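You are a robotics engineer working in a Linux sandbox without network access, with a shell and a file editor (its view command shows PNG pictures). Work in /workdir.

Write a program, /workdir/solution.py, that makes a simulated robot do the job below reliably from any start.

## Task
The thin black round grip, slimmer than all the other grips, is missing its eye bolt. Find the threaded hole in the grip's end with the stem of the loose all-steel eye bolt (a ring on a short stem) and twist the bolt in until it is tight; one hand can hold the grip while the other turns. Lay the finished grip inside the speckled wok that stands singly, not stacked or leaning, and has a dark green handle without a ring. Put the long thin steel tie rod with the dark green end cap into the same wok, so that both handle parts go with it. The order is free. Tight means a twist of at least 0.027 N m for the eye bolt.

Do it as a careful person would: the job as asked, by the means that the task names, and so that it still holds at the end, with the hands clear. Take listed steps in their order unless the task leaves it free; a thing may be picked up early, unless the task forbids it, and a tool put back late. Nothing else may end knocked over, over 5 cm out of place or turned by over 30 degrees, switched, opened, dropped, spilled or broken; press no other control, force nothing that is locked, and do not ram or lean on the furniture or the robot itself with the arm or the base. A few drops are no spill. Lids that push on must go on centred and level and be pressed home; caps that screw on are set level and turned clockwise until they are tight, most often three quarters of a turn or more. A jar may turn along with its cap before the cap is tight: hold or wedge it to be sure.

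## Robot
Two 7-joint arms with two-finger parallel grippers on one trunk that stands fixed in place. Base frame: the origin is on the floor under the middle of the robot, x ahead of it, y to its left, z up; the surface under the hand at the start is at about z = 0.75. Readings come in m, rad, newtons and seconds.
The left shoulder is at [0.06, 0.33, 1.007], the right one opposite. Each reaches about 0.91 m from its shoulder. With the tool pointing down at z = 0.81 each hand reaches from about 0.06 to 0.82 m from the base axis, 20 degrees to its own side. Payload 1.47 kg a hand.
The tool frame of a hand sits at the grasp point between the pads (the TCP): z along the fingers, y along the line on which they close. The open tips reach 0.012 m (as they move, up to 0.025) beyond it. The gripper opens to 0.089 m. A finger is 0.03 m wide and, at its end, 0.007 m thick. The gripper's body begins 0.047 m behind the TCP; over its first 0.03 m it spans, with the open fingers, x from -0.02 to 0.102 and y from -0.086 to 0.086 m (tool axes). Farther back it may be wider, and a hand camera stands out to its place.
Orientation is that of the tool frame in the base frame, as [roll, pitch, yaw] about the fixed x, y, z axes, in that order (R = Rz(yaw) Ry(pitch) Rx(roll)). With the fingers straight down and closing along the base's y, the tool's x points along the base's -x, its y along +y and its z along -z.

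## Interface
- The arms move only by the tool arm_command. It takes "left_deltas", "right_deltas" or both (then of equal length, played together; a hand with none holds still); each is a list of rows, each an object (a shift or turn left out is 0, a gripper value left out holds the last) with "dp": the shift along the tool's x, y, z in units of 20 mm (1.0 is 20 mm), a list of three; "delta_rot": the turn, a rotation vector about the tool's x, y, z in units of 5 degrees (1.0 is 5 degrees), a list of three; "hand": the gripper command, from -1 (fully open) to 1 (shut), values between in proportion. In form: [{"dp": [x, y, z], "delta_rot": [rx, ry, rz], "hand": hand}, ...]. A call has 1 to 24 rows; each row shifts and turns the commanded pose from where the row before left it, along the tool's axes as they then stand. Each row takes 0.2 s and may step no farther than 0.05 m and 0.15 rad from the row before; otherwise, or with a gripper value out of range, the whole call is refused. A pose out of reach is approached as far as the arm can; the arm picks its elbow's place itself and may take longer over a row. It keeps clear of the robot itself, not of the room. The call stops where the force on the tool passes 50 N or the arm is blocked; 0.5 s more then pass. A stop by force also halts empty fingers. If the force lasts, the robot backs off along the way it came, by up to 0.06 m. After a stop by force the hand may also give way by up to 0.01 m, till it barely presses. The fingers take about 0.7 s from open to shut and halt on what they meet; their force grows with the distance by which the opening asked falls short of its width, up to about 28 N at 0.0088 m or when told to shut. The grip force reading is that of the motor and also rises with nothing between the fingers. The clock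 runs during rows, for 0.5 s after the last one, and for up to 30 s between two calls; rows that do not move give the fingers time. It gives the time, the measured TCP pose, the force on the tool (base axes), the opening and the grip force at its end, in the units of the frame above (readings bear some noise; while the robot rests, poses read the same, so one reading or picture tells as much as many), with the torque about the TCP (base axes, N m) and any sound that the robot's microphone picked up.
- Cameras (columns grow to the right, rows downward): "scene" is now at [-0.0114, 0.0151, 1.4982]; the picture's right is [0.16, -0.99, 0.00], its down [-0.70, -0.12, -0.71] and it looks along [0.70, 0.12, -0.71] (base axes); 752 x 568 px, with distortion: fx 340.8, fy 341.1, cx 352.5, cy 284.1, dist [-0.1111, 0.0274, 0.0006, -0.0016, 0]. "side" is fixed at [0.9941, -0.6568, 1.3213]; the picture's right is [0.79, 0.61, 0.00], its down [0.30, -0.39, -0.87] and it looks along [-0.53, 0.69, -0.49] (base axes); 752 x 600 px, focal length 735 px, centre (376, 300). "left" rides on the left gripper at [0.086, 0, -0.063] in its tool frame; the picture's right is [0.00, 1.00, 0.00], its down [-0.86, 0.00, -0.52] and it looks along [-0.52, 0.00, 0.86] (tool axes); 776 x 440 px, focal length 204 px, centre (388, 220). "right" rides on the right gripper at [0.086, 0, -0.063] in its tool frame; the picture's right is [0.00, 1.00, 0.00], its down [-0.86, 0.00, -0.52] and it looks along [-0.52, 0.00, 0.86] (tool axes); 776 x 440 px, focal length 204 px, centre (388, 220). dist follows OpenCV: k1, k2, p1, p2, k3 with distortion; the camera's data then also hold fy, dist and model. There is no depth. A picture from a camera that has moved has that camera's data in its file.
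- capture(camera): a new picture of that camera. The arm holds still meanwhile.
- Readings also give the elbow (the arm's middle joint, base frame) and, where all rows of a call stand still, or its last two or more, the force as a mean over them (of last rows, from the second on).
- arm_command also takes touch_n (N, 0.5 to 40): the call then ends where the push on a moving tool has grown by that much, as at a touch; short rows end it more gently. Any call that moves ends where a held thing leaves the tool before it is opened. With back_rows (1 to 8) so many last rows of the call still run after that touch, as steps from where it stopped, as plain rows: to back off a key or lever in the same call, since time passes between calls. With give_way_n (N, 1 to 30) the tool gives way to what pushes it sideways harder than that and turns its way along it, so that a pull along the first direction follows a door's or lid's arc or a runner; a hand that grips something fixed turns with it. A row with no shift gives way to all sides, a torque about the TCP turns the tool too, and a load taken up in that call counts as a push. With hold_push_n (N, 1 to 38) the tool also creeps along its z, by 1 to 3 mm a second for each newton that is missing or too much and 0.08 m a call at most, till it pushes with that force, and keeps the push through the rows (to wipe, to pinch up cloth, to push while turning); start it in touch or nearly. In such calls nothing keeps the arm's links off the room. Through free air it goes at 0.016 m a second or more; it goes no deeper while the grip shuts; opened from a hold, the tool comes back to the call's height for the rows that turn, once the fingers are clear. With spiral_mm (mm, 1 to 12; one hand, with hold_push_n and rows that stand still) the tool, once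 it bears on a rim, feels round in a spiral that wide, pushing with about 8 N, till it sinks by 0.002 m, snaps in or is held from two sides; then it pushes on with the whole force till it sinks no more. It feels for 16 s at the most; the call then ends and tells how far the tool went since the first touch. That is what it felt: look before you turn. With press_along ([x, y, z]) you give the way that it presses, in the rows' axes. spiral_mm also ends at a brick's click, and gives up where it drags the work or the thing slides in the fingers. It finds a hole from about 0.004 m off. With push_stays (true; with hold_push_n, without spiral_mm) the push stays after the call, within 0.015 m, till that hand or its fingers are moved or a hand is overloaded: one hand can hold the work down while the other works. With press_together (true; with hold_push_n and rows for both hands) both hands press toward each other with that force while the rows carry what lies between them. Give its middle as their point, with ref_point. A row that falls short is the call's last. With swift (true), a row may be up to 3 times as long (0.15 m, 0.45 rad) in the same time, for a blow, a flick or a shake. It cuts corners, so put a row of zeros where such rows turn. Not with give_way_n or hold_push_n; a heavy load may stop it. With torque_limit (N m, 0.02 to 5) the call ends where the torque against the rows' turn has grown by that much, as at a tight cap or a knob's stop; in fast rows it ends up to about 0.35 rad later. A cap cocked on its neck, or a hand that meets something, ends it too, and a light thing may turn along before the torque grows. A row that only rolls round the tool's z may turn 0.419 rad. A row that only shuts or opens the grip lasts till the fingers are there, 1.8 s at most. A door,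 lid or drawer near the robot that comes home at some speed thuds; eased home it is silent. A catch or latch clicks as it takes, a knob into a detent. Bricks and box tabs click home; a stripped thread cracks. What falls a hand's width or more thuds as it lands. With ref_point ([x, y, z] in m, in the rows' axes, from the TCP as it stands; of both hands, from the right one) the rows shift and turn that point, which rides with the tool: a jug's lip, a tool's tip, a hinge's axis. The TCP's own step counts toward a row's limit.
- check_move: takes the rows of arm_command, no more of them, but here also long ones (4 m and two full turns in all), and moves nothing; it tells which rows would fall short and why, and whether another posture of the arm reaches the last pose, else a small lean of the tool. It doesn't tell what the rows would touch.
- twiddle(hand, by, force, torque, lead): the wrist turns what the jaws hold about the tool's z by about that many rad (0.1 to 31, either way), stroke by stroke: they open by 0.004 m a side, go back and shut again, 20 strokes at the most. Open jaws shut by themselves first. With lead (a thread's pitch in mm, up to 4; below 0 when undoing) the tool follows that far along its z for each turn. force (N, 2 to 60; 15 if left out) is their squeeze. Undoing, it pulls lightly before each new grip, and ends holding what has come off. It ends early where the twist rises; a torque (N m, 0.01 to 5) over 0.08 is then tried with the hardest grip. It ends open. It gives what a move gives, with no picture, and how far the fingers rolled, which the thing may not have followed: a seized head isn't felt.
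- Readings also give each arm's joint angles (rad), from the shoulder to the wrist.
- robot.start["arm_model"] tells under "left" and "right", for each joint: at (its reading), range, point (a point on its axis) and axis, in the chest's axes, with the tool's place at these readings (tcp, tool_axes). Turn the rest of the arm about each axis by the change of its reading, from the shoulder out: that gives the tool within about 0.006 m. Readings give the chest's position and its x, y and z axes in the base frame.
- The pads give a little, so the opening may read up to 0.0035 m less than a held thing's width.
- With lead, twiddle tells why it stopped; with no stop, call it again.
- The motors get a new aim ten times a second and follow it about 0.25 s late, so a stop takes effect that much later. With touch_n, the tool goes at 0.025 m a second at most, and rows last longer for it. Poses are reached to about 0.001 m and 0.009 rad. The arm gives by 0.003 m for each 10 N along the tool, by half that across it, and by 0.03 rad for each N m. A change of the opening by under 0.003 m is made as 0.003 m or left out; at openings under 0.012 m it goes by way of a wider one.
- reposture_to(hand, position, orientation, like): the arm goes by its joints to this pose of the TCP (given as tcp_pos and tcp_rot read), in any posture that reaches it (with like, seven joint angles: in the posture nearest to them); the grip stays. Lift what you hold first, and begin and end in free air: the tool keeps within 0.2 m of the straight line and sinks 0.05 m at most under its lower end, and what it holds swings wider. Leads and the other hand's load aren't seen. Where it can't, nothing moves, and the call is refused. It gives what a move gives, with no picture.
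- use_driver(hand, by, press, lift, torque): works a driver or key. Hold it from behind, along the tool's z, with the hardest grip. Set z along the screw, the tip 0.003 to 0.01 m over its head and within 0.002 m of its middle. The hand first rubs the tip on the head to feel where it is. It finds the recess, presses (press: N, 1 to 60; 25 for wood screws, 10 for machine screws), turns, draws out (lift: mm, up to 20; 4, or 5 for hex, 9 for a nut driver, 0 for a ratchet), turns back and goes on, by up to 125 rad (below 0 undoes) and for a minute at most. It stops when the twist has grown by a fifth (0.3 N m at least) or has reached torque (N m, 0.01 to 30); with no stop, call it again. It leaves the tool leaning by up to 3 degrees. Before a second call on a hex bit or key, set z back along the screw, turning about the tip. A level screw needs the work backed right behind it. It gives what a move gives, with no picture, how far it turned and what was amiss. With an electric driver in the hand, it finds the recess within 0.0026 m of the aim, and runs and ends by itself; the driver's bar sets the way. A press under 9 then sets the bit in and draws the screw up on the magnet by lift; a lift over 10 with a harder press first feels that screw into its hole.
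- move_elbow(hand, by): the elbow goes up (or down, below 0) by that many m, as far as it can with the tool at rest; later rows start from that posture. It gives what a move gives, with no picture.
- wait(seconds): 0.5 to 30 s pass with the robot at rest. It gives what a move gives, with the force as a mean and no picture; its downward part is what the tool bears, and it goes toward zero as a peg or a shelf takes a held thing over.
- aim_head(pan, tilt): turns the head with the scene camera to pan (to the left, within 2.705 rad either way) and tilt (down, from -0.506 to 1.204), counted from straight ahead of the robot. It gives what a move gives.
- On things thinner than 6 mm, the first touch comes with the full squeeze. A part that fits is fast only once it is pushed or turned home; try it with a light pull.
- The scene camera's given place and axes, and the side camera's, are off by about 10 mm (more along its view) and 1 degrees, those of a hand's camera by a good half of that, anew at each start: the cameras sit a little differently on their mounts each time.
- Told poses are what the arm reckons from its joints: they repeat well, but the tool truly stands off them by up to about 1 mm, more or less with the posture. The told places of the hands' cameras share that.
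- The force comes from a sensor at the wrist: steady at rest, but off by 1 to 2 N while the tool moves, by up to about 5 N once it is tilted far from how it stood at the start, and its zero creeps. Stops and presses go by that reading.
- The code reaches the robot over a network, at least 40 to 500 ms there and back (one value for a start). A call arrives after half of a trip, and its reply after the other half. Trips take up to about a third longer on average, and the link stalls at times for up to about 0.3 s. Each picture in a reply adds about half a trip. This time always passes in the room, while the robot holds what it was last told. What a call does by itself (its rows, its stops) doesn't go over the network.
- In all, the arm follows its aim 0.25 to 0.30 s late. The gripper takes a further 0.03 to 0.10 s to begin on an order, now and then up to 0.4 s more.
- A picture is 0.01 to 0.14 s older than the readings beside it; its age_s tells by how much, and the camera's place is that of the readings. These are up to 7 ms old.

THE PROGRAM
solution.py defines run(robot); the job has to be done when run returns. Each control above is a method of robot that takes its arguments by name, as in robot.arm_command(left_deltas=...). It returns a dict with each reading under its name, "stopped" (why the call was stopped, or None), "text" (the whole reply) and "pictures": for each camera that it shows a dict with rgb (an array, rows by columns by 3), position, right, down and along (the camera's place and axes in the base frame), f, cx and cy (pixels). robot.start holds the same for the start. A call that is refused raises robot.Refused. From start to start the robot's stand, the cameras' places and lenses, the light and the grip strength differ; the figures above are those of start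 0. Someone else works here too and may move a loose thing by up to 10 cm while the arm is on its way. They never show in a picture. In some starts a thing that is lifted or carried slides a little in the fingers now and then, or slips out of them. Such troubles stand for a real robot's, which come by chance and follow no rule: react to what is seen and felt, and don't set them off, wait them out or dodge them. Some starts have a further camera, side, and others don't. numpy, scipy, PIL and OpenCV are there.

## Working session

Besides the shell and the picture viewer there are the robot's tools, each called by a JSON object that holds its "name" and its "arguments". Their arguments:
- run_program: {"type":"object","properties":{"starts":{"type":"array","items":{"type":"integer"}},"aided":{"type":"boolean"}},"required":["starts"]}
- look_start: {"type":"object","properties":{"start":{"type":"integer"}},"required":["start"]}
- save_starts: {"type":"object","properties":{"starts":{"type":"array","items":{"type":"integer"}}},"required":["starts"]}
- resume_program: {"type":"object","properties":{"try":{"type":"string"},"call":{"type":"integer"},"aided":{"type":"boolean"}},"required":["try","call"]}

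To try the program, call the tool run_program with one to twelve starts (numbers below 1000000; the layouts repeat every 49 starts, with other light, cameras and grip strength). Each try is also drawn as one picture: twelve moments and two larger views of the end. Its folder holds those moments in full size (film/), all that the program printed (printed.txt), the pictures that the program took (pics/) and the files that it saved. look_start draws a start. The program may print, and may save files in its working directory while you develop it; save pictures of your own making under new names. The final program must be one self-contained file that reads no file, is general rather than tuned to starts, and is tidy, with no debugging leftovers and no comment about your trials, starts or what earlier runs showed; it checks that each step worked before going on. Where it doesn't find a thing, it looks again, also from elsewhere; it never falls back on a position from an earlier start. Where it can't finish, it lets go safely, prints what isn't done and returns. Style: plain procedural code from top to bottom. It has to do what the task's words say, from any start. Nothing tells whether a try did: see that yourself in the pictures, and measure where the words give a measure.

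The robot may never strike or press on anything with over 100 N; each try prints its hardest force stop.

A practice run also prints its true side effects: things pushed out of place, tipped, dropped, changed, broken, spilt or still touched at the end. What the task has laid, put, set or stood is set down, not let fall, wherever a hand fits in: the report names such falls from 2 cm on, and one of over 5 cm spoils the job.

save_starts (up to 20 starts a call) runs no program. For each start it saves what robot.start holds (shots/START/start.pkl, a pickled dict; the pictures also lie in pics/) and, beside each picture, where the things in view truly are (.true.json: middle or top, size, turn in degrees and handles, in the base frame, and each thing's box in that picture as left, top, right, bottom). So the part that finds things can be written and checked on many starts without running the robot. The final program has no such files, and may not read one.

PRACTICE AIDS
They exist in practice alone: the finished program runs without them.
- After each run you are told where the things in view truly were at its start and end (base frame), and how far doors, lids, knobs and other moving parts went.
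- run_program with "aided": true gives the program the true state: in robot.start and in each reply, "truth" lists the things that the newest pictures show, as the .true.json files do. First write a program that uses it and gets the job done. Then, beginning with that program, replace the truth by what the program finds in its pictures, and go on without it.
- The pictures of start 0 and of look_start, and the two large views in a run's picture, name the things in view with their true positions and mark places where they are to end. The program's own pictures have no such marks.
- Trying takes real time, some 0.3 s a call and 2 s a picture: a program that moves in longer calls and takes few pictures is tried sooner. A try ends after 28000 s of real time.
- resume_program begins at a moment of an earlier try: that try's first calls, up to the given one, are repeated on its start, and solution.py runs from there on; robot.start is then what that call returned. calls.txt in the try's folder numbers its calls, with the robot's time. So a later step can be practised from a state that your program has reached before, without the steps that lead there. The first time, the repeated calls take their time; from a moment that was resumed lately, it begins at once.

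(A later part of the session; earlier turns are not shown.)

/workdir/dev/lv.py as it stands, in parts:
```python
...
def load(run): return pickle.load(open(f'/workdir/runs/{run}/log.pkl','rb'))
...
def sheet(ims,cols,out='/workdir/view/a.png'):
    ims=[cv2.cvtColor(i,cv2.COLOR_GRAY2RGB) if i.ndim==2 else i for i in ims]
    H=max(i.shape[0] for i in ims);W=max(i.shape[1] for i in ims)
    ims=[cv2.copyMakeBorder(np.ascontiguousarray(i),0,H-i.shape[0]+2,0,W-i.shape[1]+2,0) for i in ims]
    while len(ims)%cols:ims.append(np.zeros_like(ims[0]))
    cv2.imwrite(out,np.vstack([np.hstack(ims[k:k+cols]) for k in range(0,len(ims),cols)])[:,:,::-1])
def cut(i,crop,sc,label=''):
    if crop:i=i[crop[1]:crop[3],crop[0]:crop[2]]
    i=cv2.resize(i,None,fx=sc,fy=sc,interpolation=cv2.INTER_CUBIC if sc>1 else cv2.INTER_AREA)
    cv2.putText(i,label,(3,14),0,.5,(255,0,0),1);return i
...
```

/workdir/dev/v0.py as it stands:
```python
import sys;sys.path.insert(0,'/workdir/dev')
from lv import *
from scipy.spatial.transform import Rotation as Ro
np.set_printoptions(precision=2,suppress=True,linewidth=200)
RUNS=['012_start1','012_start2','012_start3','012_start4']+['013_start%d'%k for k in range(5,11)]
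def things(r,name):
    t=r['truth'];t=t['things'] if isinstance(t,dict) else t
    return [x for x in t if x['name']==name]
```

{"name": "run_program", "arguments": {"starts": [54,66,67,68,69,70,71,72,73,74,75,76]}}

```text
start 54: the program ran to its end; ended at 367 s after 192 calls; force stops 0; side effects: none; picture: runs/026_start54/film.png
truly, at the start (base frame, m): thin round grip middle [0.356, -0.105, 0.761], turned -90.0 degrees; wok top [0.737, 0.098, 0.753], turned -75.0 degrees; handle tie rod middle [0.442, 0.113, 0.764], turned -90.0 degrees; speckled wok middle [0.737, 0.098, 0.794], turned -75.0 degrees; tie rod end cap middle [0.415, 0.113, 0.764], slid to 0.0002 (shut 0.0, open 0.08); eye bolt middle [0.419, -0.01, 0.752], turned -90.0 degrees; eye bolt middle [0.638, -0.238, 0.796], turned -90.0 degrees; eye bolt middle [0.651, -0.189, 0.77], turned -90.0 degrees; wok handle middle [0.673, 0.329, 0.811], turned -74.0 degrees; eye bolt middle [0.657, -0.255, 0.77], turned -90.0 degrees; eye bolt middle [0.639, -0.288, 0.77], turned -90.0 degrees; nut middle [0.711, 0.255, 0.815], turned 16.0 degrees; thick round grip middle [0.723, -0.238, 0.796], turned -90.0 degrees; patterned rag middle [0.681, -0.072, 0.752], its own corners [[0.613, -0.086, 0.755], [0.62, -0.05, 0.753], [0.744, -0.059, 0.753], [0.738, -0.095, 0.755]], 41% lying open; wok handle middle [0.747, -0.18, 0.793], turned -175.0 degrees; eyeless round grip middle [0.72, -0.222, 0.77], turned -90.0 degrees
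truly, at the end (base frame, m): thin round grip middle [0.681, 0.114, 0.774], turned -175.0 degrees; wok top [0.737, 0.098, 0.753], turned -75.0 degrees; handle tie rod middle [0.717, 0.102, 0.767], turned 7.0 degrees; speckled wok middle [0.737, 0.098, 0.794], turned -75.0 degrees; wok handle middle [0.673, 0.33, 0.811], turned -74.0 degrees; nut middle [0.711, 0.255, 0.815], turned 16.0 degrees; bare wok middle [0.72, -0.474, 0.849], turned 108.0 degrees; bare wok middle [0.72, -0.474, 0.842], turned 90.0 degrees; bare wok middle [0.72, -0.474, 0.834], turned 126.0 degrees; eye bolt middle [0.639, -0.288, 0.77], turned -90.0 degrees; bare wok middle [0.72, -0.474, 0.827], turned 108.0 degrees
truly, parts that move: tie rod end cap slides from 0 (shut) to 80 (open) mm: 0.2 at the start, -0 to 0.2 on the way, -0 at the end
Setback: the left hand was stopped on its way
All done.

start 66: the program ran to its end; ended at 359 s after 186 calls; force stops 0; side effects: none; picture: runs/026_start66/film.png
truly, at the start (base frame, m): thin round grip middle [0.356, -0.105, 0.761], turned -90.0 degrees; wok top [0.737, 0.098, 0.753], turned -75.0 degrees; handle tie rod middle [0.442, 0.113, 0.764], turned -90.0 degrees; speckled wok middle [0.737, 0.098, 0.794], turned -75.0 degrees; tie rod end cap middle [0.415, 0.113, 0.764], slid to 0.0002 (shut 0.0, open 0.08); eye bolt middle [0.419, -0.01, 0.752], turned -90.0 degrees; wok handle middle [0.673, 0.329, 0.811], turned -74.0 degrees; eye bolt middle [0.638, -0.238, 0.796], turned -90.0 degrees; eye bolt middle [0.651, -0.189, 0.77], turned -90.0 degrees; eye bolt middle [0.657, -0.255, 0.77], turned -90.0 degrees; eye bolt middle [0.639, -0.288, 0.77], turned -90.0 degrees; screwdriver middle [0.742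, 0.127, 0.773], turned 6.0 degrees
truly, at the end (base frame, m): thin round grip middle [0.7, 0.115, 0.768], turned -3.0 degrees; wok top [0.737, 0.098, 0.753], turned -75.0 degrees; handle tie rod middle [0.724, 0.093, 0.767], turned -1.0 degrees; speckled wok middle [0.737, 0.098, 0.794], turned -75.0 degrees; wok handle middle [0.673, 0.33, 0.811], turned -74.0 degrees; bare wok middle [0.72, -0.474, 0.849], turned 108.0 degrees; bare wok middle [0.72, -0.474, 0.842], turned 90.0 degrees; bare wok middle [0.72, -0.474, 0.834], turned 126.0 degrees; eye bolt middle [0.639, -0.288, 0.77], turned -90.0 degrees; bare wok middle [0.72, -0.474, 0.827], turned 108.0 degrees
truly, parts that move: tie rod end cap slides from 0 (shut) to 80 (open) mm: 0.2 at the start, 0.2 to 2.1 on the way, 1.8 at the end
Setback: the left hand was stopped on its way
All done.

start 67: the program ran to its end; ended at 464 s after 252 calls; force stops 0; side effects: none; picture: runs/026_start67/film.png
truly, at the start (base frame, m): thin round grip middle [0.356, -0.155, 0.761], turned -90.0 degrees; wok top [0.737, 0.048, 0.753], turned -75.0 degrees; handle tie rod middle [0.442, 0.063, 0.764], turned -90.0 degrees; speckled wok middle [0.737, 0.048, 0.794], turned -75.0 degrees; eye bolt middle [0.419, -0.06, 0.752], turned -90.0 degrees; tie rod end cap middle [0.415, 0.063, 0.764], slid to 0.0002 (shut 0.0, open 0.08); eye bolt middle [0.638, -0.288, 0.796], turned -90.0 degrees; eye bolt middle [0.651, -0.239, 0.77], turned -90.0 degrees
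truly, at the end (base frame, m): thin round grip middle [0.702, 0.064, 0.767], turned 0.0 degrees; wok top [0.737, 0.048, 0.753], turned -75.0 degrees; handle tie rod middle [0.726, 0.045, 0.767], turned -6.0 degrees; speckled wok middle [0.737, 0.048, 0.794], turned -75.0 degrees; wok handle middle [0.673, 0.28, 0.811], turned -74.0 degrees; nut middle [0.679, 0.195, 0.815], turned 16.0 degrees; eye bolt middle [0.639, -0.338, 0.77], turned -90.0 degrees; eye bolt middle [0.638, -0.288, 0.796], turned -90.0 degrees; bare wok middle [0.72, -0.524, 0.849], turned 108.0 degrees; bare wok middle [0.72, -0.524, 0.842], turned 90.0 degrees; bare wok middle [0.72, -0.524, 0.834], turned 126.0 degrees; bare wok middle [0.72, -0.524, 0.827], turned 108.0 degrees
truly, parts that move: tie rod end cap slides from 0 (shut) to 80 (open) mm: 0.2 at the start, 0.1 to 0.2 on the way, 0.1 at the end
Setback: the right hand was stopped on its way
All done.

start 68: the program ran to its end; ended at 343 s after 174 calls; force stops 0; side effects: none; picture: runs/026_start68/film.png
truly, at the start (base frame, m): thin round grip middle [0.306, -0.155, 0.761], turned -90.0 degrees; wok top [0.687, 0.048, 0.753], turned -75.0 degrees; handle tie rod middle [0.392, 0.063, 0.764], turned -90.0 degrees; speckled wok middle [0.687, 0.048, 0.794], turned -75.0 degrees; eye bolt middle [0.588, -0.288, 0.796], turned -90.0 degrees; eye bolt middle [0.369, -0.06, 0.752], turned -90.0 degrees; eye bolt middle [0.601, -0.239, 0.77], turned -90.0 degrees; eye bolt middle [0.607, -0.305, 0.77], turned -90.0 degrees; eye bolt middle [0.589, -0.338, 0.77], turned -90.0 degrees; tie rod end cap middle [0.365, 0.063, 0.764], slid to 0.0002 (shut 0.0, open 0.08); thick round grip middle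 [0.673, -0.288, 0.796], turned -90.0 degrees; wok handle middle [0.697, -0.23, 0.793], turned -175.0 degrees; patterned rag middle [0.631, -0.122, 0.752], its own corners [[0.563, -0.136, 0.755], [0.57, -0.1, 0.753], [0.694, -0.109, 0.753], [0.688, -0.145, 0.755]], 41% lying open; eyeless round grip middle [0.67, -0.272, 0.77], turned -90.0 degrees; thick round grip middle [0.687, -0.239, 0.77], turned -90.0 degrees; wok handle middle [0.684, -0.342, 0.798], turned 3.0 degrees
truly, at the end (base frame, m): thin round grip middle [0.648, 0.061, 0.768], turned 6.0 degrees; wok top [0.687, 0.048, 0.753], turned -75.0 degrees; handle tie rod middle [0.674, 0.048, 0.767], turned -1.0 degrees; speckled wok middle [0.687, 0.048, 0.794], turned -75.0 degrees; wok handle middle [0.623, 0.28, 0.811], turned -74.0 degrees; nut middle [0.661, 0.205, 0.815], turned 16.0 degrees; eye bolt middle [0.589, -0.338, 0.77], turned -90.0 degrees; bare wok middle [0.67, -0.524, 0.849], turned 108.0 degrees; eye bolt middle [0.588, -0.288, 0.796], turned -90.0 degrees; bare wok middle [0.67, -0.524, 0.842], turned 90.0 degrees; bare wok middle [0.67, -0.524, 0.834], turned 126.0 degrees; bare wok middle [0.67, -0.524, 0.827], turned 108.0 degrees; bare wok middle [0.67, -0.524, 0.82], turned 90.0 degrees; bare wok middle [0.67, -0.524, 0.813], turned 126.0 degrees; bare wok middle [0.67, -0.524, 0.806], turned 108.0 degrees; eye bolt middle [0.607, -0.305, 0.77], turned -90.0 degrees
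truly, parts that move: tie rod end cap slides from 0 (shut) to 80 (open) mm: 0.2 at the start, 0.2 to 0.2 on the way, 0.2 at the end
All done.

start 69: the program ran to its end; ended at 337 s after 172 calls; force stops 0; side effects: none; picture: runs/026_start69/film.png
truly, at the start (base frame, m): thin round grip middle [0.356, -0.055, 0.761], turned -90.0 degrees; wok top [0.737, 0.148, 0.753], turned -75.0 degrees; handle tie rod middle [0.442, 0.163, 0.764], turned -90.0 degrees; speckled wok middle [0.737, 0.148, 0.794], turned -75.0 degrees; eye bolt middle [0.419, 0.04, 0.752], turned -90.0 degrees; tie rod end cap middle [0.415, 0.163, 0.764], slid to 0.0002 (shut 0.0, open 0.08); eye bolt middle [0.638, -0.188, 0.796], turned -90.0 degrees; eye bolt middle [0.651, -0.139, 0.77], turned -90.0 degrees; eye bolt middle [0.657, -0.205, 0.77], turned -90.0 degrees; eye bolt middle [0.639, -0.238, 0.77], turned -90.0 degrees; patterned rag middle [0.681, -0.022, 0.752], its own corners [[0.613, -0.036, 0.755], [0.62, 0.0, 0.753], [0.744, -0.009, 0.753], [0.738, -0.045, 0.755]], 41% lying open
truly, at the end (base frame, m): thin round grip middle [0.701, 0.162, 0.767], turned 2.0 degrees; wok top [0.737, 0.148, 0.753], turned -75.0 degrees; handle tie rod middle [0.726, 0.145, 0.767], turned -6.0 degrees; speckled wok middle [0.737, 0.148, 0.794], turned -75.0 degrees; screw middle [0.698, 0.288, 0.807], turned 15.0 degrees; wok handle middle [0.673, 0.38, 0.811], turned -74.0 degrees; bare wok middle [0.72, -0.424, 0.849], turned 108.0 degrees; bare wok middle [0.72, -0.424, 0.842], turned 90.0 degrees; bare wok middle [0.72, -0.424, 0.834], turned 126.0 degrees; eye bolt middle [0.704, 0.077, 0.765], turned 2.0 degrees
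truly, parts that move: tie rod end cap slides from 0 (shut) to 80 (open) mm: 0.2 at the start, 0.1 to 0.2 on the way, 0.1 at the end
All done.

start 70: the program ran to its end; ended at 764 s after 390 calls; force stops 0; side effects: none; picture: runs/026_start70/film.png
truly, at the start (base frame, m): thin round grip middle [0.406, -0.105, 0.761], turned -90.0 degrees; wok top [0.787, 0.098, 0.753], turned -74.0 degrees; handle tie rod middle [0.492, 0.113, 0.764], turned -90.0 degrees; speckled wok middle [0.787, 0.098, 0.794], turned -74.0 degrees; eye bolt middle [0.469, -0.01, 0.752], turned -90.0 degrees; tie rod end cap middle [0.465, 0.113, 0.764], slid to 0.0002 (shut 0.0, open 0.08); eye bolt middle [0.688, -0.238, 0.796], turned -90.0 degrees; eye bolt middle [0.701, -0.189, 0.77], turned -90.0 degrees; eye bolt middle [0.707, -0.255, 0.77], turned -90.0 degrees; screw middle [0.73, 0.239, 0.818], turned 15.0 degrees; eye bolt middle [0.689, -0.288, 0.77], turned -90.0 degrees; wok handle middle [0.722, 0.33, 0.811], turned -74.0 degrees; patterned rag middle [0.731, -0.072, 0.752], its own corners [[0.663, -0.086, 0.755], [0.67, -0.05, 0.753], [0.794, -0.059, 0.753], [0.788, -0.095, 0.755]], 41% lying open; thick round grip middle [0.773, -0.238, 0.796], turned -90.0 degrees; wok handle middle [0.797, -0.18, 0.793], turned -175.0 degrees; eyeless round grip middle [0.77, -0.222, 0.77], turned -90.0 degrees
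truly, at the end (base frame, m): thin round grip middle [0.75, 0.114, 0.767], turned 175.0 degrees; wok top [0.787, 0.098, 0.753], turned -74.0 degrees; handle tie rod middle [0.773, 0.086, 0.767], turned 4.0 degrees; speckled wok middle [0.787, 0.098, 0.794], turned -74.0 degrees; screw middle [0.73, 0.239, 0.818], turned 16.0 degrees; wok handle middle [0.723, 0.33, 0.811], turned -74.0 degrees
truly, parts that move: tie rod end cap slides from 0 (shut) to 80 (open) mm: 0.2 at the start, 0.2 to 5.4 on the way, 5 at the end
Setback: the left hand was stopped on its way
Setback: the right hand was stopped on its way
Setback: the right hand was stopped on its way
Setback: the left hand was stopped on its way
Setback: the right hand was stopped on its way
Setback: the left hand was stopped on its way
Setback: the left hand was stopped on its way
All done.

start 71: the program ran to its end; ended at 318 s after 173 calls; force stops 0; side effects: none; picture: runs/026_start71/film.png
truly, at the start (base frame, m): thin round grip middle [0.306, -0.105, 0.761], turned -90.0 degrees; wok top [0.687, 0.098, 0.753], turned -75.0 degrees; handle tie rod middle [0.392, 0.113, 0.764], turned -90.0 degrees; speckled wok middle [0.687, 0.098, 0.794], turned -75.0 degrees; tie rod end cap middle [0.365, 0.113, 0.764], slid to 0.0002 (shut 0.0, open 0.08); eye bolt middle [0.369, -0.01, 0.752], turned -90.0 degrees; eye bolt middle [0.588, -0.238, 0.796], turned -90.0 degrees; eye bolt middle [0.601, -0.189, 0.77], turned -90.0 degrees; nut middle [0.629, 0.245, 0.815], turned 16.0 degrees
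truly, at the end (base frame, m): thin round grip middle [0.644, 0.111, 0.77], turned 8.0 degrees; wok top [0.687, 0.098, 0.753], turned -75.0 degrees; handle tie rod middle [0.672, 0.094, 0.767], turned -4.0 degrees; speckled wok middle [0.687, 0.098, 0.794], turned -75.0 degrees; nut middle [0.629, 0.245, 0.815], turned 16.0 degrees; wok handle middle [0.623, 0.33, 0.811], turned -74.0 degrees; bare wok middle [0.67, -0.474, 0.849], turned 108.0 degrees; bare wok middle [0.67, -0.474, 0.842], turned 90.0 degrees; bare wok middle [0.67, -0.474, 0.834], turned 126.0 degrees; bare wok middle [0.67, -0.474, 0.827], turned 108.0 degrees; bare wok middle [0.67, -0.474, 0.82], turned 90.0 degrees; bare wok middle [0.67, -0.474, 0.813], turned 126.0 degrees; eye bolt middle [0.589, -0.288, 0.77], turned -90.0 degrees; bare wok middle [0.67, -0.474, 0.806], turned 108.0 degrees; bare wok middle [0.67, -0.474, 0.798], turned 90.0 degrees; bare wok middle [0.67, -0.474, 0.791], turned 126.0 degrees
truly, parts that move: tie rod end cap slides from 0 (shut) to 80 (open) mm: 0.2 at the start, 0.1 to 0.2 on the way, 0.1 at the end
All done.

start 72: the program ran to its end; ended at 359 s after 174 calls; force stops 0; side effects: none; picture: runs/026_start72/film.png
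truly, at the start (base frame, m): thin round grip middle [0.356, -0.105, 0.761], turned -90.0 degrees; wok top [0.737, 0.098, 0.753], turned -75.0 degrees; handle tie rod middle [0.442, 0.113, 0.764], turned -90.0 degrees; speckled wok middle [0.737, 0.098, 0.794], turned -75.0 degrees; tie rod end cap middle [0.415, 0.113, 0.764], slid to 0.0002 (shut 0.0, open 0.08); wok handle middle [0.673, 0.329, 0.811], turned -74.0 degrees; eye bolt middle [0.419, -0.01, 0.752], turned -90.0 degrees; eye bolt middle [0.638, -0.238, 0.796], turned -90.0 degrees; eye bolt middle [0.651, -0.189, 0.77], turned -90.0 degrees
truly, at the end (base frame, m): thin round grip middle [0.7, 0.117, 0.768], turned -3.0 degrees; wok top [0.737, 0.098, 0.753], turned -75.0 degrees; handle tie rod middle [0.722, 0.102, 0.767], turned -169.0 degrees; speckled wok middle [0.737, 0.098, 0.794], turned -75.0 degrees; wok handle middle [0.673, 0.33, 0.811], turned -74.0 degrees; bare wok middle [0.72, -0.474, 0.849], turned 108.0 degrees; bare wok middle [0.72, -0.474, 0.842], turned 90.0 degrees; bare wok middle [0.72, -0.474, 0.834], turned 126.0 degrees; eye bolt middle [0.639, -0.288, 0.77], turned -90.0 degrees; bare wok middle [0.72, -0.474, 0.827], turned 108.0 degrees; bare wok middle [0.72, -0.474, 0.82], turned 90.0 degrees
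truly, parts that move: tie rod end cap slides from 0 (shut) to 80 (open) mm: 0.2 at the start, 0 to 0.2 on the way, -0 at the end
All done.

start 73: the program ran to its end; ended at 372 s after 177 calls; force stops 0; side effects: none; picture: runs/026_start73/film.png
truly, at the start (base frame, m): thin round grip middle [0.356, -0.155, 0.761], turned -90.0 degrees; wok top [0.737, 0.048, 0.753], turned -75.0 degrees; handle tie rod middle [0.442, 0.063, 0.764], turned -90.0 degrees; speckled wok middle [0.737, 0.048, 0.794], turned -75.0 degrees; eye bolt middle [0.419, -0.06, 0.752], turned -90.0 degrees; tie rod end cap middle [0.415, 0.063, 0.764], slid to 0.0002 (shut 0.0, open 0.08); eye bolt middle [0.638, -0.288, 0.796], turned -90.0 degrees
truly, at the end (base frame, m): thin round grip middle [0.701, 0.062, 0.767], turned 1.0 degrees; wok top [0.737, 0.048, 0.753], turned -75.0 degrees; handle tie rod middle [0.725, 0.042, 0.767], turned -3.0 degrees; speckled wok middle [0.737, 0.048, 0.794], turned -75.0 degrees; wok handle middle [0.673, 0.28, 0.811], turned -74.0 degrees; nut middle [0.679, 0.195, 0.815], turned 16.0 degrees; eye bolt middle [0.639, -0.338, 0.77], turned -90.0 degrees; eye bolt middle [0.638, -0.288, 0.796], turned -90.0 degrees; bare wok middle [0.72, -0.524, 0.849], turned 108.0 degrees; bare wok middle [0.72, -0.524, 0.842], turned 90.0 degrees; bare wok middle [0.72, -0.524, 0.834], turned 126.0 degrees; bare wok middle [0.72, -0.524, 0.827], turned 108.0 degrees
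truly, parts that move: tie rod end cap slides from 0 (shut) to 80 (open) mm: 0.2 at the start, 0.1 to 0.2 on the way, 0.1 at the end
All done.

start 74: the program ran to its end; ended at 925 s after 458 calls; force stops 0; side effects: grip on the floor; picture: runs/026_start74/film.png
truly, at the start (base frame, m): thin round grip middle [0.306, -0.155, 0.761], turned -90.0 degrees; wok top [0.687, 0.048, 0.753], turned -75.0 degrees; handle tie rod middle [0.392, 0.063, 0.764], turned -90.0 degrees; speckled wok middle [0.687, 0.048, 0.794], turned -75.0 degrees; eye bolt middle [0.588, -0.288, 0.796], turned -90.0 degrees; eye bolt middle [0.369, -0.06, 0.752], turned -90.0 degrees; eye bolt middle [0.601, -0.239, 0.77], turned -90.0 degrees; tie rod end cap middle [0.365, 0.063, 0.764], slid to 0.0002 (shut 0.0, open 0.08); eye bolt middle [0.607, -0.305, 0.77], turned -90.0 degrees; eye bolt middle [0.589, -0.338, 0.77], turned -90.0 degrees; thick round grip middle [0.673, -0.288, 0.796], turned -90.0 degrees; wok handle middle [0.697, -0.23, 0.793], turned -175.0 degrees; patterned rag middle [0.631, -0.122, 0.752], its own corners [[0.563, -0.136, 0.755], [0.57, -0.1, 0.753], [0.694, -0.109, 0.753], [0.688, -0.145, 0.755]], 41% lying open; eyeless round grip middle [0.67, -0.272, 0.77], turned -90.0 degrees; thick round grip middle [0.687, -0.239, 0.77], turned -90.0 degrees; wok handle middle [0.684, -0.342, 0.798], turned 3.0 degrees
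truly, at the end (base frame, m): thin round grip middle [0.294, 0.487, 0.011], turned -125.0 degrees; wok top [0.687, 0.048, 0.753], turned -75.0 degrees; handle tie rod middle [0.653, 0.042, 0.767], turned 2.0 degrees; speckled wok middle [0.687, 0.048, 0.794], turned -75.0 degrees; wok handle middle [0.623, 0.28, 0.811], turned -74.0 degrees; eye bolt middle [0.356, 0.023, 0.752], turned 0.0 degrees; nut middle [0.661, 0.205, 0.815], turned 16.0 degrees; eye bolt middle [0.589, -0.338, 0.77], turned -90.0 degrees; bare wok middle [0.67, -0.524, 0.849], turned 108.0 degrees; eye bolt middle [0.588, -0.288, 0.796], turned -90.0 degrees; bare wok middle [0.67, -0.524, 0.842], turned 90.0 degrees; bare wok middle [0.67, -0.524, 0.834], turned 126.0 degrees; bare wok middle [0.67, -0.524, 0.827], turned 108.0 degrees; bare wok middle [0.67, -0.524, 0.82], turned 90.0 degrees; bare wok middle [0.67, -0.524, 0.813], turned 126.0 degrees; bare wok middle [0.67, -0.524, 0.806], turned 108.0 degrees
truly, parts that move: tie rod end cap slides from 0 (shut) to 80 (open) mm: 0.2 at the start, 0.2 to 0.2 on the way, 0.2 at the end
Setback: the left hand was stopped on its way
Setback: the grip is not where it was seen
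Setback: the grip is not to be seen on the table
Setback: the grip is not to be seen on the table
Setback: the grip is not to be seen on the table
Setback: the grip is not where it was seen
Setback: the left hand has no good hold
Setback: the left hand was stopped on its way
Setback: the left hand was stopped on its way
Setback: the fingers did not close on the grip
Setback: the grip is not to be seen on the table
Setback: the grip is not where it was seen
Setback: the grip is not where it was seen
Setback: the grip is not where it was seen
Not done: screwing the eye bolt tight, laying the grip into the wok

start 75: the program ran to its end; ended at 371 s after 173 calls; force stops 0; side effects: none; picture: runs/026_start75/film.png
truly, at the start (base frame, m): thin round grip middle [0.356, -0.055, 0.761], turned -90.0 degrees; wok top [0.737, 0.148, 0.753], turned -75.0 degrees; handle tie rod middle [0.442, 0.163, 0.764], turned -90.0 degrees; speckled wok middle [0.737, 0.148, 0.794], turned -75.0 degrees; tie rod end cap middle [0.415, 0.163, 0.764], slid to 0.0002 (shut 0.0, open 0.08); eye bolt middle [0.419, 0.04, 0.752], turned -90.0 degrees; wok handle middle [0.673, 0.379, 0.811], turned -74.0 degrees; eye bolt middle [0.638, -0.188, 0.796], turned -90.0 degrees; eye bolt middle [0.651, -0.139, 0.77], turned -90.0 degrees
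truly, at the end (base frame, m): thin round grip middle [0.7, 0.164, 0.768], turned -1.0 degrees; wok top [0.737, 0.148, 0.753], turned -75.0 degrees; handle tie rod middle [0.723, 0.148, 0.767], turned -24.0 degrees; speckled wok middle [0.737, 0.148, 0.794], turned -75.0 degrees; wok handle middle [0.673, 0.38, 0.811], turned -74.0 degrees; bare wok middle [0.72, -0.424, 0.849], turned 108.0 degrees; bare wok middle [0.72, -0.424, 0.842], turned 90.0 degrees; eye bolt middle [0.698, 0.079, 0.765], turned -1.0 degrees; bare wok middle [0.72, -0.424, 0.834], turned 126.0 degrees
truly, parts that move: tie rod end cap slides from 0 (shut) to 80 (open) mm: 0.2 at the start, -0 to 0.2 on the way, -0 at the end
All done.

start 76: the program ran to its end; ended at 382 s after 191 calls; force stops 0; side effects: none; picture: runs/026_start76/film.png
truly, at the start (base frame, m): thin round grip middle [0.406, -0.105, 0.761], turned -90.0 degrees; wok top [0.787, 0.098, 0.753], turned -74.0 degrees; handle tie rod middle [0.492, 0.113, 0.764], turned -90.0 degrees; speckled wok middle [0.787, 0.098, 0.794], turned -74.0 degrees; tie rod end cap middle [0.465, 0.113, 0.764], slid to 0.0002 (shut 0.0, open 0.08); eye bolt middle [0.469, -0.01, 0.752], turned -90.0 degrees; wok handle middle [0.722, 0.33, 0.811], turned -74.0 degrees; nut middle [0.761, 0.255, 0.815], turned 16.0 degrees
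truly, at the end (base frame, m): thin round grip middle [0.739, 0.11, 0.771], turned 1.0 degrees; wok top [0.787, 0.098, 0.753], turned -74.0 degrees; handle tie rod middle [0.764, 0.098, 0.767], turned 5.0 degrees; speckled wok middle [0.787, 0.098, 0.794], turned -74.0 degrees; wok handle middle [0.723, 0.33, 0.811], turned -74.0 degrees
truly, parts that move: tie rod end cap slides from 0 (shut) to 80 (open) mm: 0.2 at the start, -0 to 0.3 on the way, -0 at the end
Setback: the left hand was stopped on its way
All done.
```

```bash
cd /workdir && cat dev/brief.py | head -40; python3 dev/brief.py 026_start74 | cut -c1-200 | head -120; python3 dev/ver.py '026_*'
```

```text
exec(open('/workdir/dev/tr.py').read().split("if __name__")[0])
for run in sys.argv[1:]:
    L=load(run);print('==',run);out=[]
    for i,(t,r,p) in enumerate(L):
        if not i:continue
        st=r['stack']
        if p and 'time' not in r:out.append(st[-2][0]);continue
        a=r['args'];h='left' if 'left_deltas' in a else 'right';pos=np.array(r[h+'_tcp_pos'])*1e3
        if st[-3:-2]==['touch_down']:out.append('[%d %s %s %.0f,%.0f,%.0f q%.2f]'%(i,st[-4][:5],h[0],*pos,r[h+'_joint angles'][6]))
        elif r['stopped']:out.append('<%d STOP %s %.0f,%.0f,%.0f %s>'%(i,'>'.join(x[:6] for x in st[2:-2]),*pos,r['stopped'][11:90]))
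        elif 'clasp' in st and 'grasp' in st:out.append('w%.0f'%(r[h+'_grip_width']*1e3))
    print(' '.join(out)[:int(2600)])
== 026_start74
g g f s a a [18 grasp l 368,62,774 q-2.49] w28 l [27 lay_i l 654,18,782 q-1.18] s a a [39 grasp l 375,-60,775 q-2.26] w29 [49 hand_ r 360,-42,915 q-2.11] s a a [76 grasp l 277,-154,775 q-1.94] w22 <80
026_start54 snugs 1 Tz 0.44 strokes 11 spirals 1
026_start66 snugs 1 Tz 0.32 strokes 11 spirals 1
026_start67 snugs 1 Tz 0.19 strokes 12 spirals 1
026_start68 snugs 3 Tz 0.26 strokes 11 spirals 1
026_start69 snugs 1 Tz 0.37 strokes 11 spirals 1
026_start70 snugs 1 Tz 0.38 strokes 11 spirals 1
026_start71 snugs 1 Tz 0.36 strokes 11 spirals 1
026_start72 snugs 1 Tz 0.34 strokes 11 spirals 1
026_start73 snugs 1 Tz 0.36 strokes 11 spirals 1
026_start74 strokes 0 spirals 0
026_start75 snugs 3 Tz 0.38 strokes 11 spirals 1
026_start76 snugs 1 Tz 0.32 strokes 12 spirals 1
```

View /workdir/runs/026_start74/film.png

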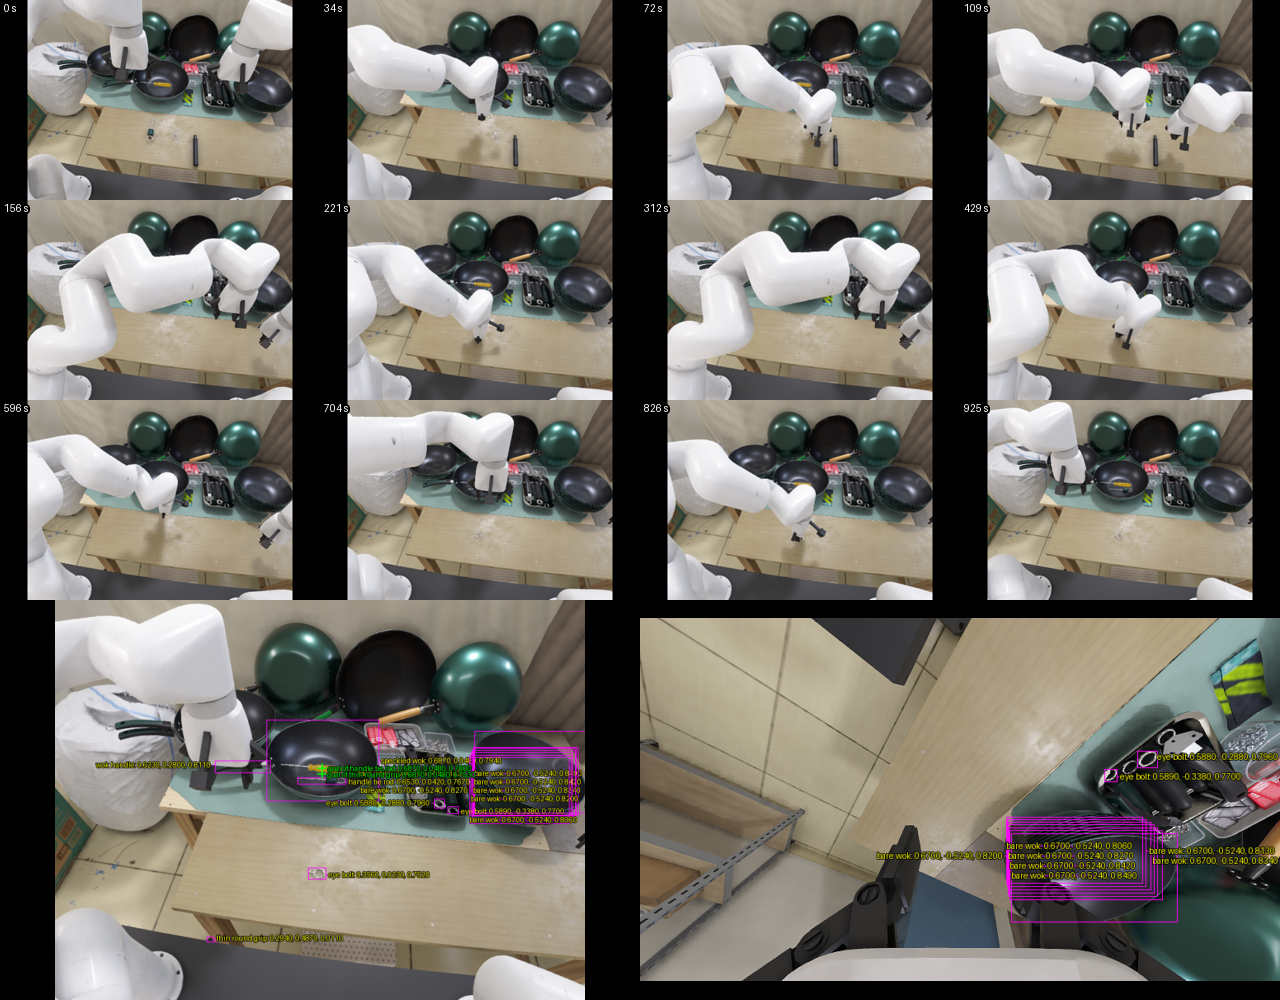

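```bash
cd /workdir && python3 dev/tr.py 026_start74 74 92 | cut -c1-260; cat dev/slips.py; python3 dev/slips.py '02[246]_*' | cut -c1-200
python3 - <<'E'
import sys;sys.path.insert(0,'dev')
from lv import *
L=load('026_start74')
ims=[cut(p['left']['rgb'],None,0.8,str(i)) for i,(t,r,p) in enumerate(L) if 72<i<100 and 'left' in p][:6]
sheet(ims,2)
E
```

```text
 74 124.9 run>persist>fit_bolt>pick>grasp>move l 274.9 -155.3 804.1 F[0.1 0.1 0.3] Tz-0.01 w42.9 q-1.93  
 75 125.8 run>persist>fit_bolt>pick>grasp>move l 276.2 -155.2 804.5 F[-0.2  0.   0.3] Tz0.00 w42.9 q-1.95  
 76 129.8 run>persist>fit_bolt>pick>grasp>touch_dow l 276.7 -154.4 774.6 F[-0.1  0.1  1. ] Tz-0.02 w42.9 q-1.94 row 17 (left hand): the force on the tool changed b 
 77 130.7 run>persist>fit_bolt>pick>grasp>shift>move l 276.7 -154.5 777.4 F[0.  0.2 0.2] Tz-0.02 w42.9 q-1.94  
 78 131.7 run>persist>fit_bolt>pick>grasp>clasp>jaws l 276.7 -154.5 777.4 F[ 0.  -0.1  0.1] Tz-0.02 w21.8 q-1.94  
 79 133.4 run>persist>fit_bolt>pick>grasp>shift>move l 276.9 -154.2 817.8 F[-0.4  0.   0. ] Tz-0.02 w21.8 q-1.94  
 80 135.0 run>persist>fit_bolt>hold_leve>travel>move l 363.4 -20.9 875.7 F[-0.3  0.   0.3] Tz-0.02 w0.0 q-2.28 row 5 (left hand): the held thing left the tool; th 
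 81 136.6 run>persist>fit_bolt>pick>search>travel>move l 390.1 0.3 1030.5 F[0.2 0.2 0.5] Tz-0.02 w0.0 q-2.36  
 82 run>persist>fit_bolt>pick>search>look capture
 83 139.7 run>persist>fit_bolt>pick>grasp>jaws l 390.0 0.2 1029.8 F[0.2 0.  0.2] Tz-0.02 w60.3 q-2.36  ['heard: thud, thud, thud, thud']
 84 142.2 run>persist>fit_bolt>pick>grasp>approach>travel>move l 445.8 301.1 880.7 F[0.2 0.3 0. ] Tz-0.03 w60.3 q-3.06  
 85 run>persist>fit_bolt>pick>grasp>approach>look capture
 86 146.4 run>persist>fit_bolt>pick>search>travel>move l 460.5 -80.7 948.8 F[0.  0.5 0.5] Tz-0.03 w60.3 q-2.44  
 87 run>persist>fit_bolt>pick>search>look capture
 88 149.2 run>persist>fit_bolt>pick>search>travel>move l 299.1 -79.2 949.2 F[-0.1  0.   0.6] Tz-0.02 w60.3 q-2.11  
 89 run>persist>fit_bolt>pick>search>look capture
 90 151.8 run>persist>fit_bolt>pick>search>travel>move l 390.4 -0.2 1030.0 F[0.2 0.2 0.5] Tz-0.02 w60.3 q-2.35  
 91 run>persist>fit_bolt>pick>search>look capture
 92 154.0 run>persist>fit_bolt>pick>search>make_room>travel>move r 344.1 -440.4 860.0 F[ 0.2 -0.4  0.1] Tz0.01 w4.4 q-2.20  
exec(open('/workdir/dev/tr.py').read().split("if __name__")[0])
import glob
def near(r,p):
    o=''
    for n,s in(('eye bolt','bolt'),('thin round grip','grip'),('handle tie rod','rod')):
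        for t in things(r,n):
            c=np.array(t['centre'])
            if np.linalg.norm((c-p)[:2])<0.3 and (c[2]<0.785) and not(s=='bolt' and c[2]>0.765 and c[1]<-0.13 and c[0]>0.57):o+=' %s(%.0f %.0f %.0f y%s)'%(s,*(c*1e3),t.get('yaw'))
    return o
for run in sorted(sum([glob.glob('/workdir/runs/'+g) for g in sys.argv[1:]],[])):
    run=run.split('/')[-1];L=load(run)
    for i,(t,r,p) in enumerate(L):
        if i and 'left the tool' in (r.get('stopped') or ''):
            h='left' if 'left_deltas' in r['args'] else 'right'
            pos=np.array(r[h+'_tcp_pos']);prev=[q for _,q,_ in L[:i] if 'time' in q][-1]
            nxt=[q for _,q,_ in L[i+1:i+12] if q.get('truth')]
            print(run,i,'>'.join(x[:7] for x in r['stack'][3:] if x not in('command','glide','move')),h[0],'w%.0f'%(prev[h+'_grip_width']*1e3),'wok %.0f %.0f'%tuple(r['known']['wok'][:2]*1e3),'from %.0f %.0f %.0f'%tuple(np.array(prev[h+'_tcp_pos'])*1e3),'at %.0f %.0f %.0f'%tuple(pos*1e3),r['stopped'][:6],'/%d'%len(r['args'][h+'_deltas']),'->',max([near(q,pos) for q in nxt[:6]],key=len) if nxt else '')
022_start19 43 fit_bol>hand_ov>hold_le l w29 wok 686 44 from 366 -20 875 at 367 -20 875 stoppe /15 ->  bolt(338 6 752 y1.0) grip(306 -155 761 y-90.0) rod(653 40 767 y2.0)
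022_start19 59 fit_bol>hand_ov>hold_le l w29 wok 686 44 from 366 -20 875 at 366 -20 875 stoppe /15 ->  bolt(267 -29 752 y-27.0) grip(306 -155 761 y-90.0) rod(653 40 767 y2.0)
022_start19 102 fit_bol>pick>grasp>approac>make_ro>travel r w4 wok 686 44 from 346 -220 861 at 346 -356 860 stoppe /4 ->  bolt(345 -300 752 y-175.0) grip(306 -155 761 y-90.0)
022_start19 123 fit_bol>pick_bo>pick>set_dow>travel r w42 wok 686 44 from 346 -300 813 at 350 -203 827 stoppe /9 ->  bolt(366 -229 752 y141.0) grip(306 -155 761 y-90.0)
022_start32 41 fit_bol>pick_bo>pick>grasp>shift l w29 wok 736 146 from 424 39 776 at 424 40 813 stoppe /5 ->  bolt(419 40 752 y-82.0) grip(356 -55 761 y-90.0) rod(705 141 767 y1.0)
022_start32 59 fit_bol>hand_ov>hold_le l w29 wok 736 146 from 416 -20 875 at 417 -21 874 stoppe /15 ->  bolt(442 32 752 y-164.0) grip(356 -81 761 y90.0)
022_start32 74 fit_bol>hand_ov>hold_le l w29 wok 736 146 from 416 -20 874 at 416 -20 876 stoppe /15 ->  bolt(408 0 752 y-51.0) grip(356 -81 761 y90.0)
022_start32 212 put_gri>lay_in_>travel l w22 wok 736 146 from 417 -21 873 at 446 83 882 stoppe /4 ->  bolt(432 -31 761 y-11.0) grip(448 52 761 y169.0) rod(705 141 767 y1.0)
022_start33 85 fit_bol>bring_r>travel r w4 wok 788 96 from 443 -324 860 at 459 -95 1010 stoppe /7 ->  bolt(480 -123 752 y-56.0) grip(468 177 775 y91.0)
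022_start33 205 recover>shift r w0 wok 788 96 from 460 -35 955 at 460 -35 984 stoppe /4 ->  bolt(400 177 773 y90.0) grip(486 177 766 y-100.0)
022_start34 77 fit_bol>pick>grasp>shift l w22 wok 686 94 from 275 -104 777 at 276 -104 816 stoppe /5 ->  grip(306 -157 761 y91.0)
022_start34 96 fit_bol>bring_r>travel r w0 wok 686 94 from 362 -94 1011 at 362 -77 1004 stoppe /2 ->  bolt(348 -118 752 y-16.0) grip(557 -5 761 y172.0)
022_start34 99 recover>set_dow>travel l w22 wok 686 94 from 364 -20 875 at 364 -20 875 stoppe /12 ->  bolt(348 -118 752 y-16.0) grip(557 -5 761 y172.0)
022_start34 233 fit_bol>pick_bo>pick>grasp>shift l w29 wok 686 94 from 357 74 775 at 356 74 814 stoppe /5 ->  bolt(362 47 752 y-94.0) grip(557 -5 761 y172.0) rod(653 93 767 y3.0)
022_start34 282 fit_bol>pick>set_dow>travel r w4 wok 686 94 from 346 -440 859 at 358 68 860 stoppe /13 ->  bolt(359 45 752 y174.0) grip(557 -5 761 y172.0) rod(653 93 767 y3.0)
022_start34 297 fit_bol>hand_ov>hold_le>travel l w29 wok 686 94 from 359 43 814 at 362 14 842 stoppe /17 ->  bolt(356 20 752 y71.0) grip(557 -5 761 y172.0)
022_start34 333 fit_bol>pick>search>make_ro>travel r w4 wok 686 94 from 362 -35 952 at 344 -220 859 stoppe /6 ->  bolt(365 -204 752 y14.0)
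022_start34 369 fit_bol>pick>search>make_ro>travel r w4 wok 686 94 from 362 -36 952 at 346 -198 870 stoppe /6 ->  bolt(371 -168 752 y139.0) grip(557 -5 761 y172.0)
022_start34 522 fit_bol>pick>search>make_ro>travel r w4 wok 686 94 from 361 -36 953 at 345 -220 859 stoppe /6 ->  bolt(349 -189 752 y172.0)
022_start37 173 put_gri>lay_in_ l w22 wok 786 100 from 505 70 885 at 513 72 884 stoppe /3 ->  bolt(464 32 761 y178.0) grip(467 116 761 y178.0) rod(759 97 767 y1.0)
022_start39 43 fit_bol>hand_ov>hold_le l w29 wok 738 100 from 420 -21 876 at 420 -21 874 stoppe /15 ->  bolt(441 -69 752 y-106.0) grip(355 -108 761 y-93.0)
022_start39 176 put_gri>lay_in_>travel l w22 wok 738 100 from 422 -20 876 at 458 70 885 stoppe /3 ->  bolt(458 -15 761 y-3.0) grip(462 70 761 y-3.0) rod(705 95 767 y1.0)
024_start43 110 recover>make_ro>travel r w4 wok 736 102 from 411 -136 950 at 406 -190 902 stoppe /12 ->  bolt(432 -166 752 y-89.0)
024_start47 44 fit_bol>hand_ov>hold_le l w29 wok 736 98 from 416 -20 875 at 416 -20 875 stoppe /15 ->  bolt(406 -68 752 y-167.0) grip(356 -105 761 y-90.0)
024_start47 99 fit_bol>hold_le>travel l w22 wok 736 98 from 380 -62 856 at 396 -42 864 stoppe /12 ->  grip(424 -35 761 y-24.0)
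024_start47 117 fit_bol>bring_r>travel r w4 wok 736 98 from 413 -94 1009 at 413 -35 990 stoppe /2 ->  bolt(319 -148 752 y97.0) grip(421 177 772 y-71.0)
024_start47 141 fit_bol>hand_ov>hold_le>travel l w29 wok 736 98 from 366 -84 844 at 395 -48 862 stoppe /12 ->  bolt(385 -61 752 y-21.0) grip(422 178 761 y-90.0)
024_start47 157 fit_bol>hand_ov>hold_le>travel l w29 wok 736 98 from 386 -58 814 at 395 -47 831 stoppe /9 ->  bolt(386 -60 752 y-36.0) grip(422 178 761 y-90.0)
024_start47 193 fit_bol>pick>search>make_ro>travel r w4 wok 736 98 from 414 -35 952 at 395 -220 861 stoppe /6 ->  bolt(396 -246 752 y-147.0)
024_start47 209 fit_bol>hand_ov>hold_le l w29 wok 736 98 from 415 -20 875 at 418 -20 875 stoppe /15 ->  bolt(406 -64 752 y-26.0) grip(422 178 761 y-90.0)
024_start49 63 fit_bol>pick>search>make_ro>travel r w5 wok 738 48 from 412 -34 951 at 395 -205 867 stoppe /6 ->  bolt(355 -129 752 y-115.0) grip(356 -155 761 y-90.0)
024_start49 160 fit_bol>bring_r>travel r w0 wok 738 48 from 411 -96 1012 at 411 -93 1010 stoppe /2 ->  bolt(412 -97 752 y-9.0) grip(419 127 771 y-90.0)
026_start54 85 fit_bol>hold_le>travel l w22 wok 736 100 from 340 -181 817 at 385 -95 848 stoppe /8 -> 
026_start66 162 put_gri>lay_in_>travel l w22 wok 736 96 from 417 -19 875 at 456 66 885 stoppe /3 -> 
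026_start67 62 fit_bol>pick>search>make_ro>travel r w4 wok 736 44 from 411 -34 951 at 398 -182 879 stoppe /6 -> 
026_start70 80 fit_bol>pick>grasp>shift l w22 wok 786 96 from 378 -105 777 at 378 -105 818 stoppe /5 -> 
026_start70 97 fit_bol>bring_r>travel r w4 wok 786 96 from 448 -324 860 at 468 -94 1009 stoppe /7 -> 
026_start70 156 fit_bol>bring_r>travel r w4 wok 786 96 from 465 -93 1011 at 465 -33 992 stoppe /2 -> 
026_start70 180 fit_bol>hand_ov>hold_le>travel l w28 wok 786 96 from 473 -80 844 at 471 -52 859 stoppe /16 -> 
026_start70 214 fit_bol>pick>search>make_ro>travel r w4 wok 786 96 from 465 -35 951 at 454 -167 886 stoppe /6 -> 
026_start70 231 fit_bol>hand_ov>hold_le l w29 wok 786 96 from 468 -20 875 at 469 -20 876 stoppe /15 -> 
026_start70 246 fit_bol>hand_ov>hold_le>travel l w29 wok 786 96 from 494 -69 814 at 487 -56 831 stoppe /12 -> 
026_start74 80 fit_bol>hold_le>travel l w22 wok 686 44 from 277 -154 818 at 363 -21 876 stoppe /5 -> 
026_start74 235 fit_bol>hand_ov>hold_le>travel l w29 wok 686 44 from 370 19 814 at 364 -20 875 stoppe /2 -> 
026_start74 250 fit_bol>hand_ov>hold_le l w29 wok 686 44 from 364 -20 875 at 364 -20 874 stoppe /15 -> 
026_start74 393 fit_bol>pick>set_dow>touch_d r w0 wok 686 44 from 357 18 860 at 356 18 859 stoppe /24 -> 
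026_start76 82 fit_bol>hold_le>travel l w22 wok 788 98 from 376 -104 816 at 469 -22 876 stoppe /4 -> 
```

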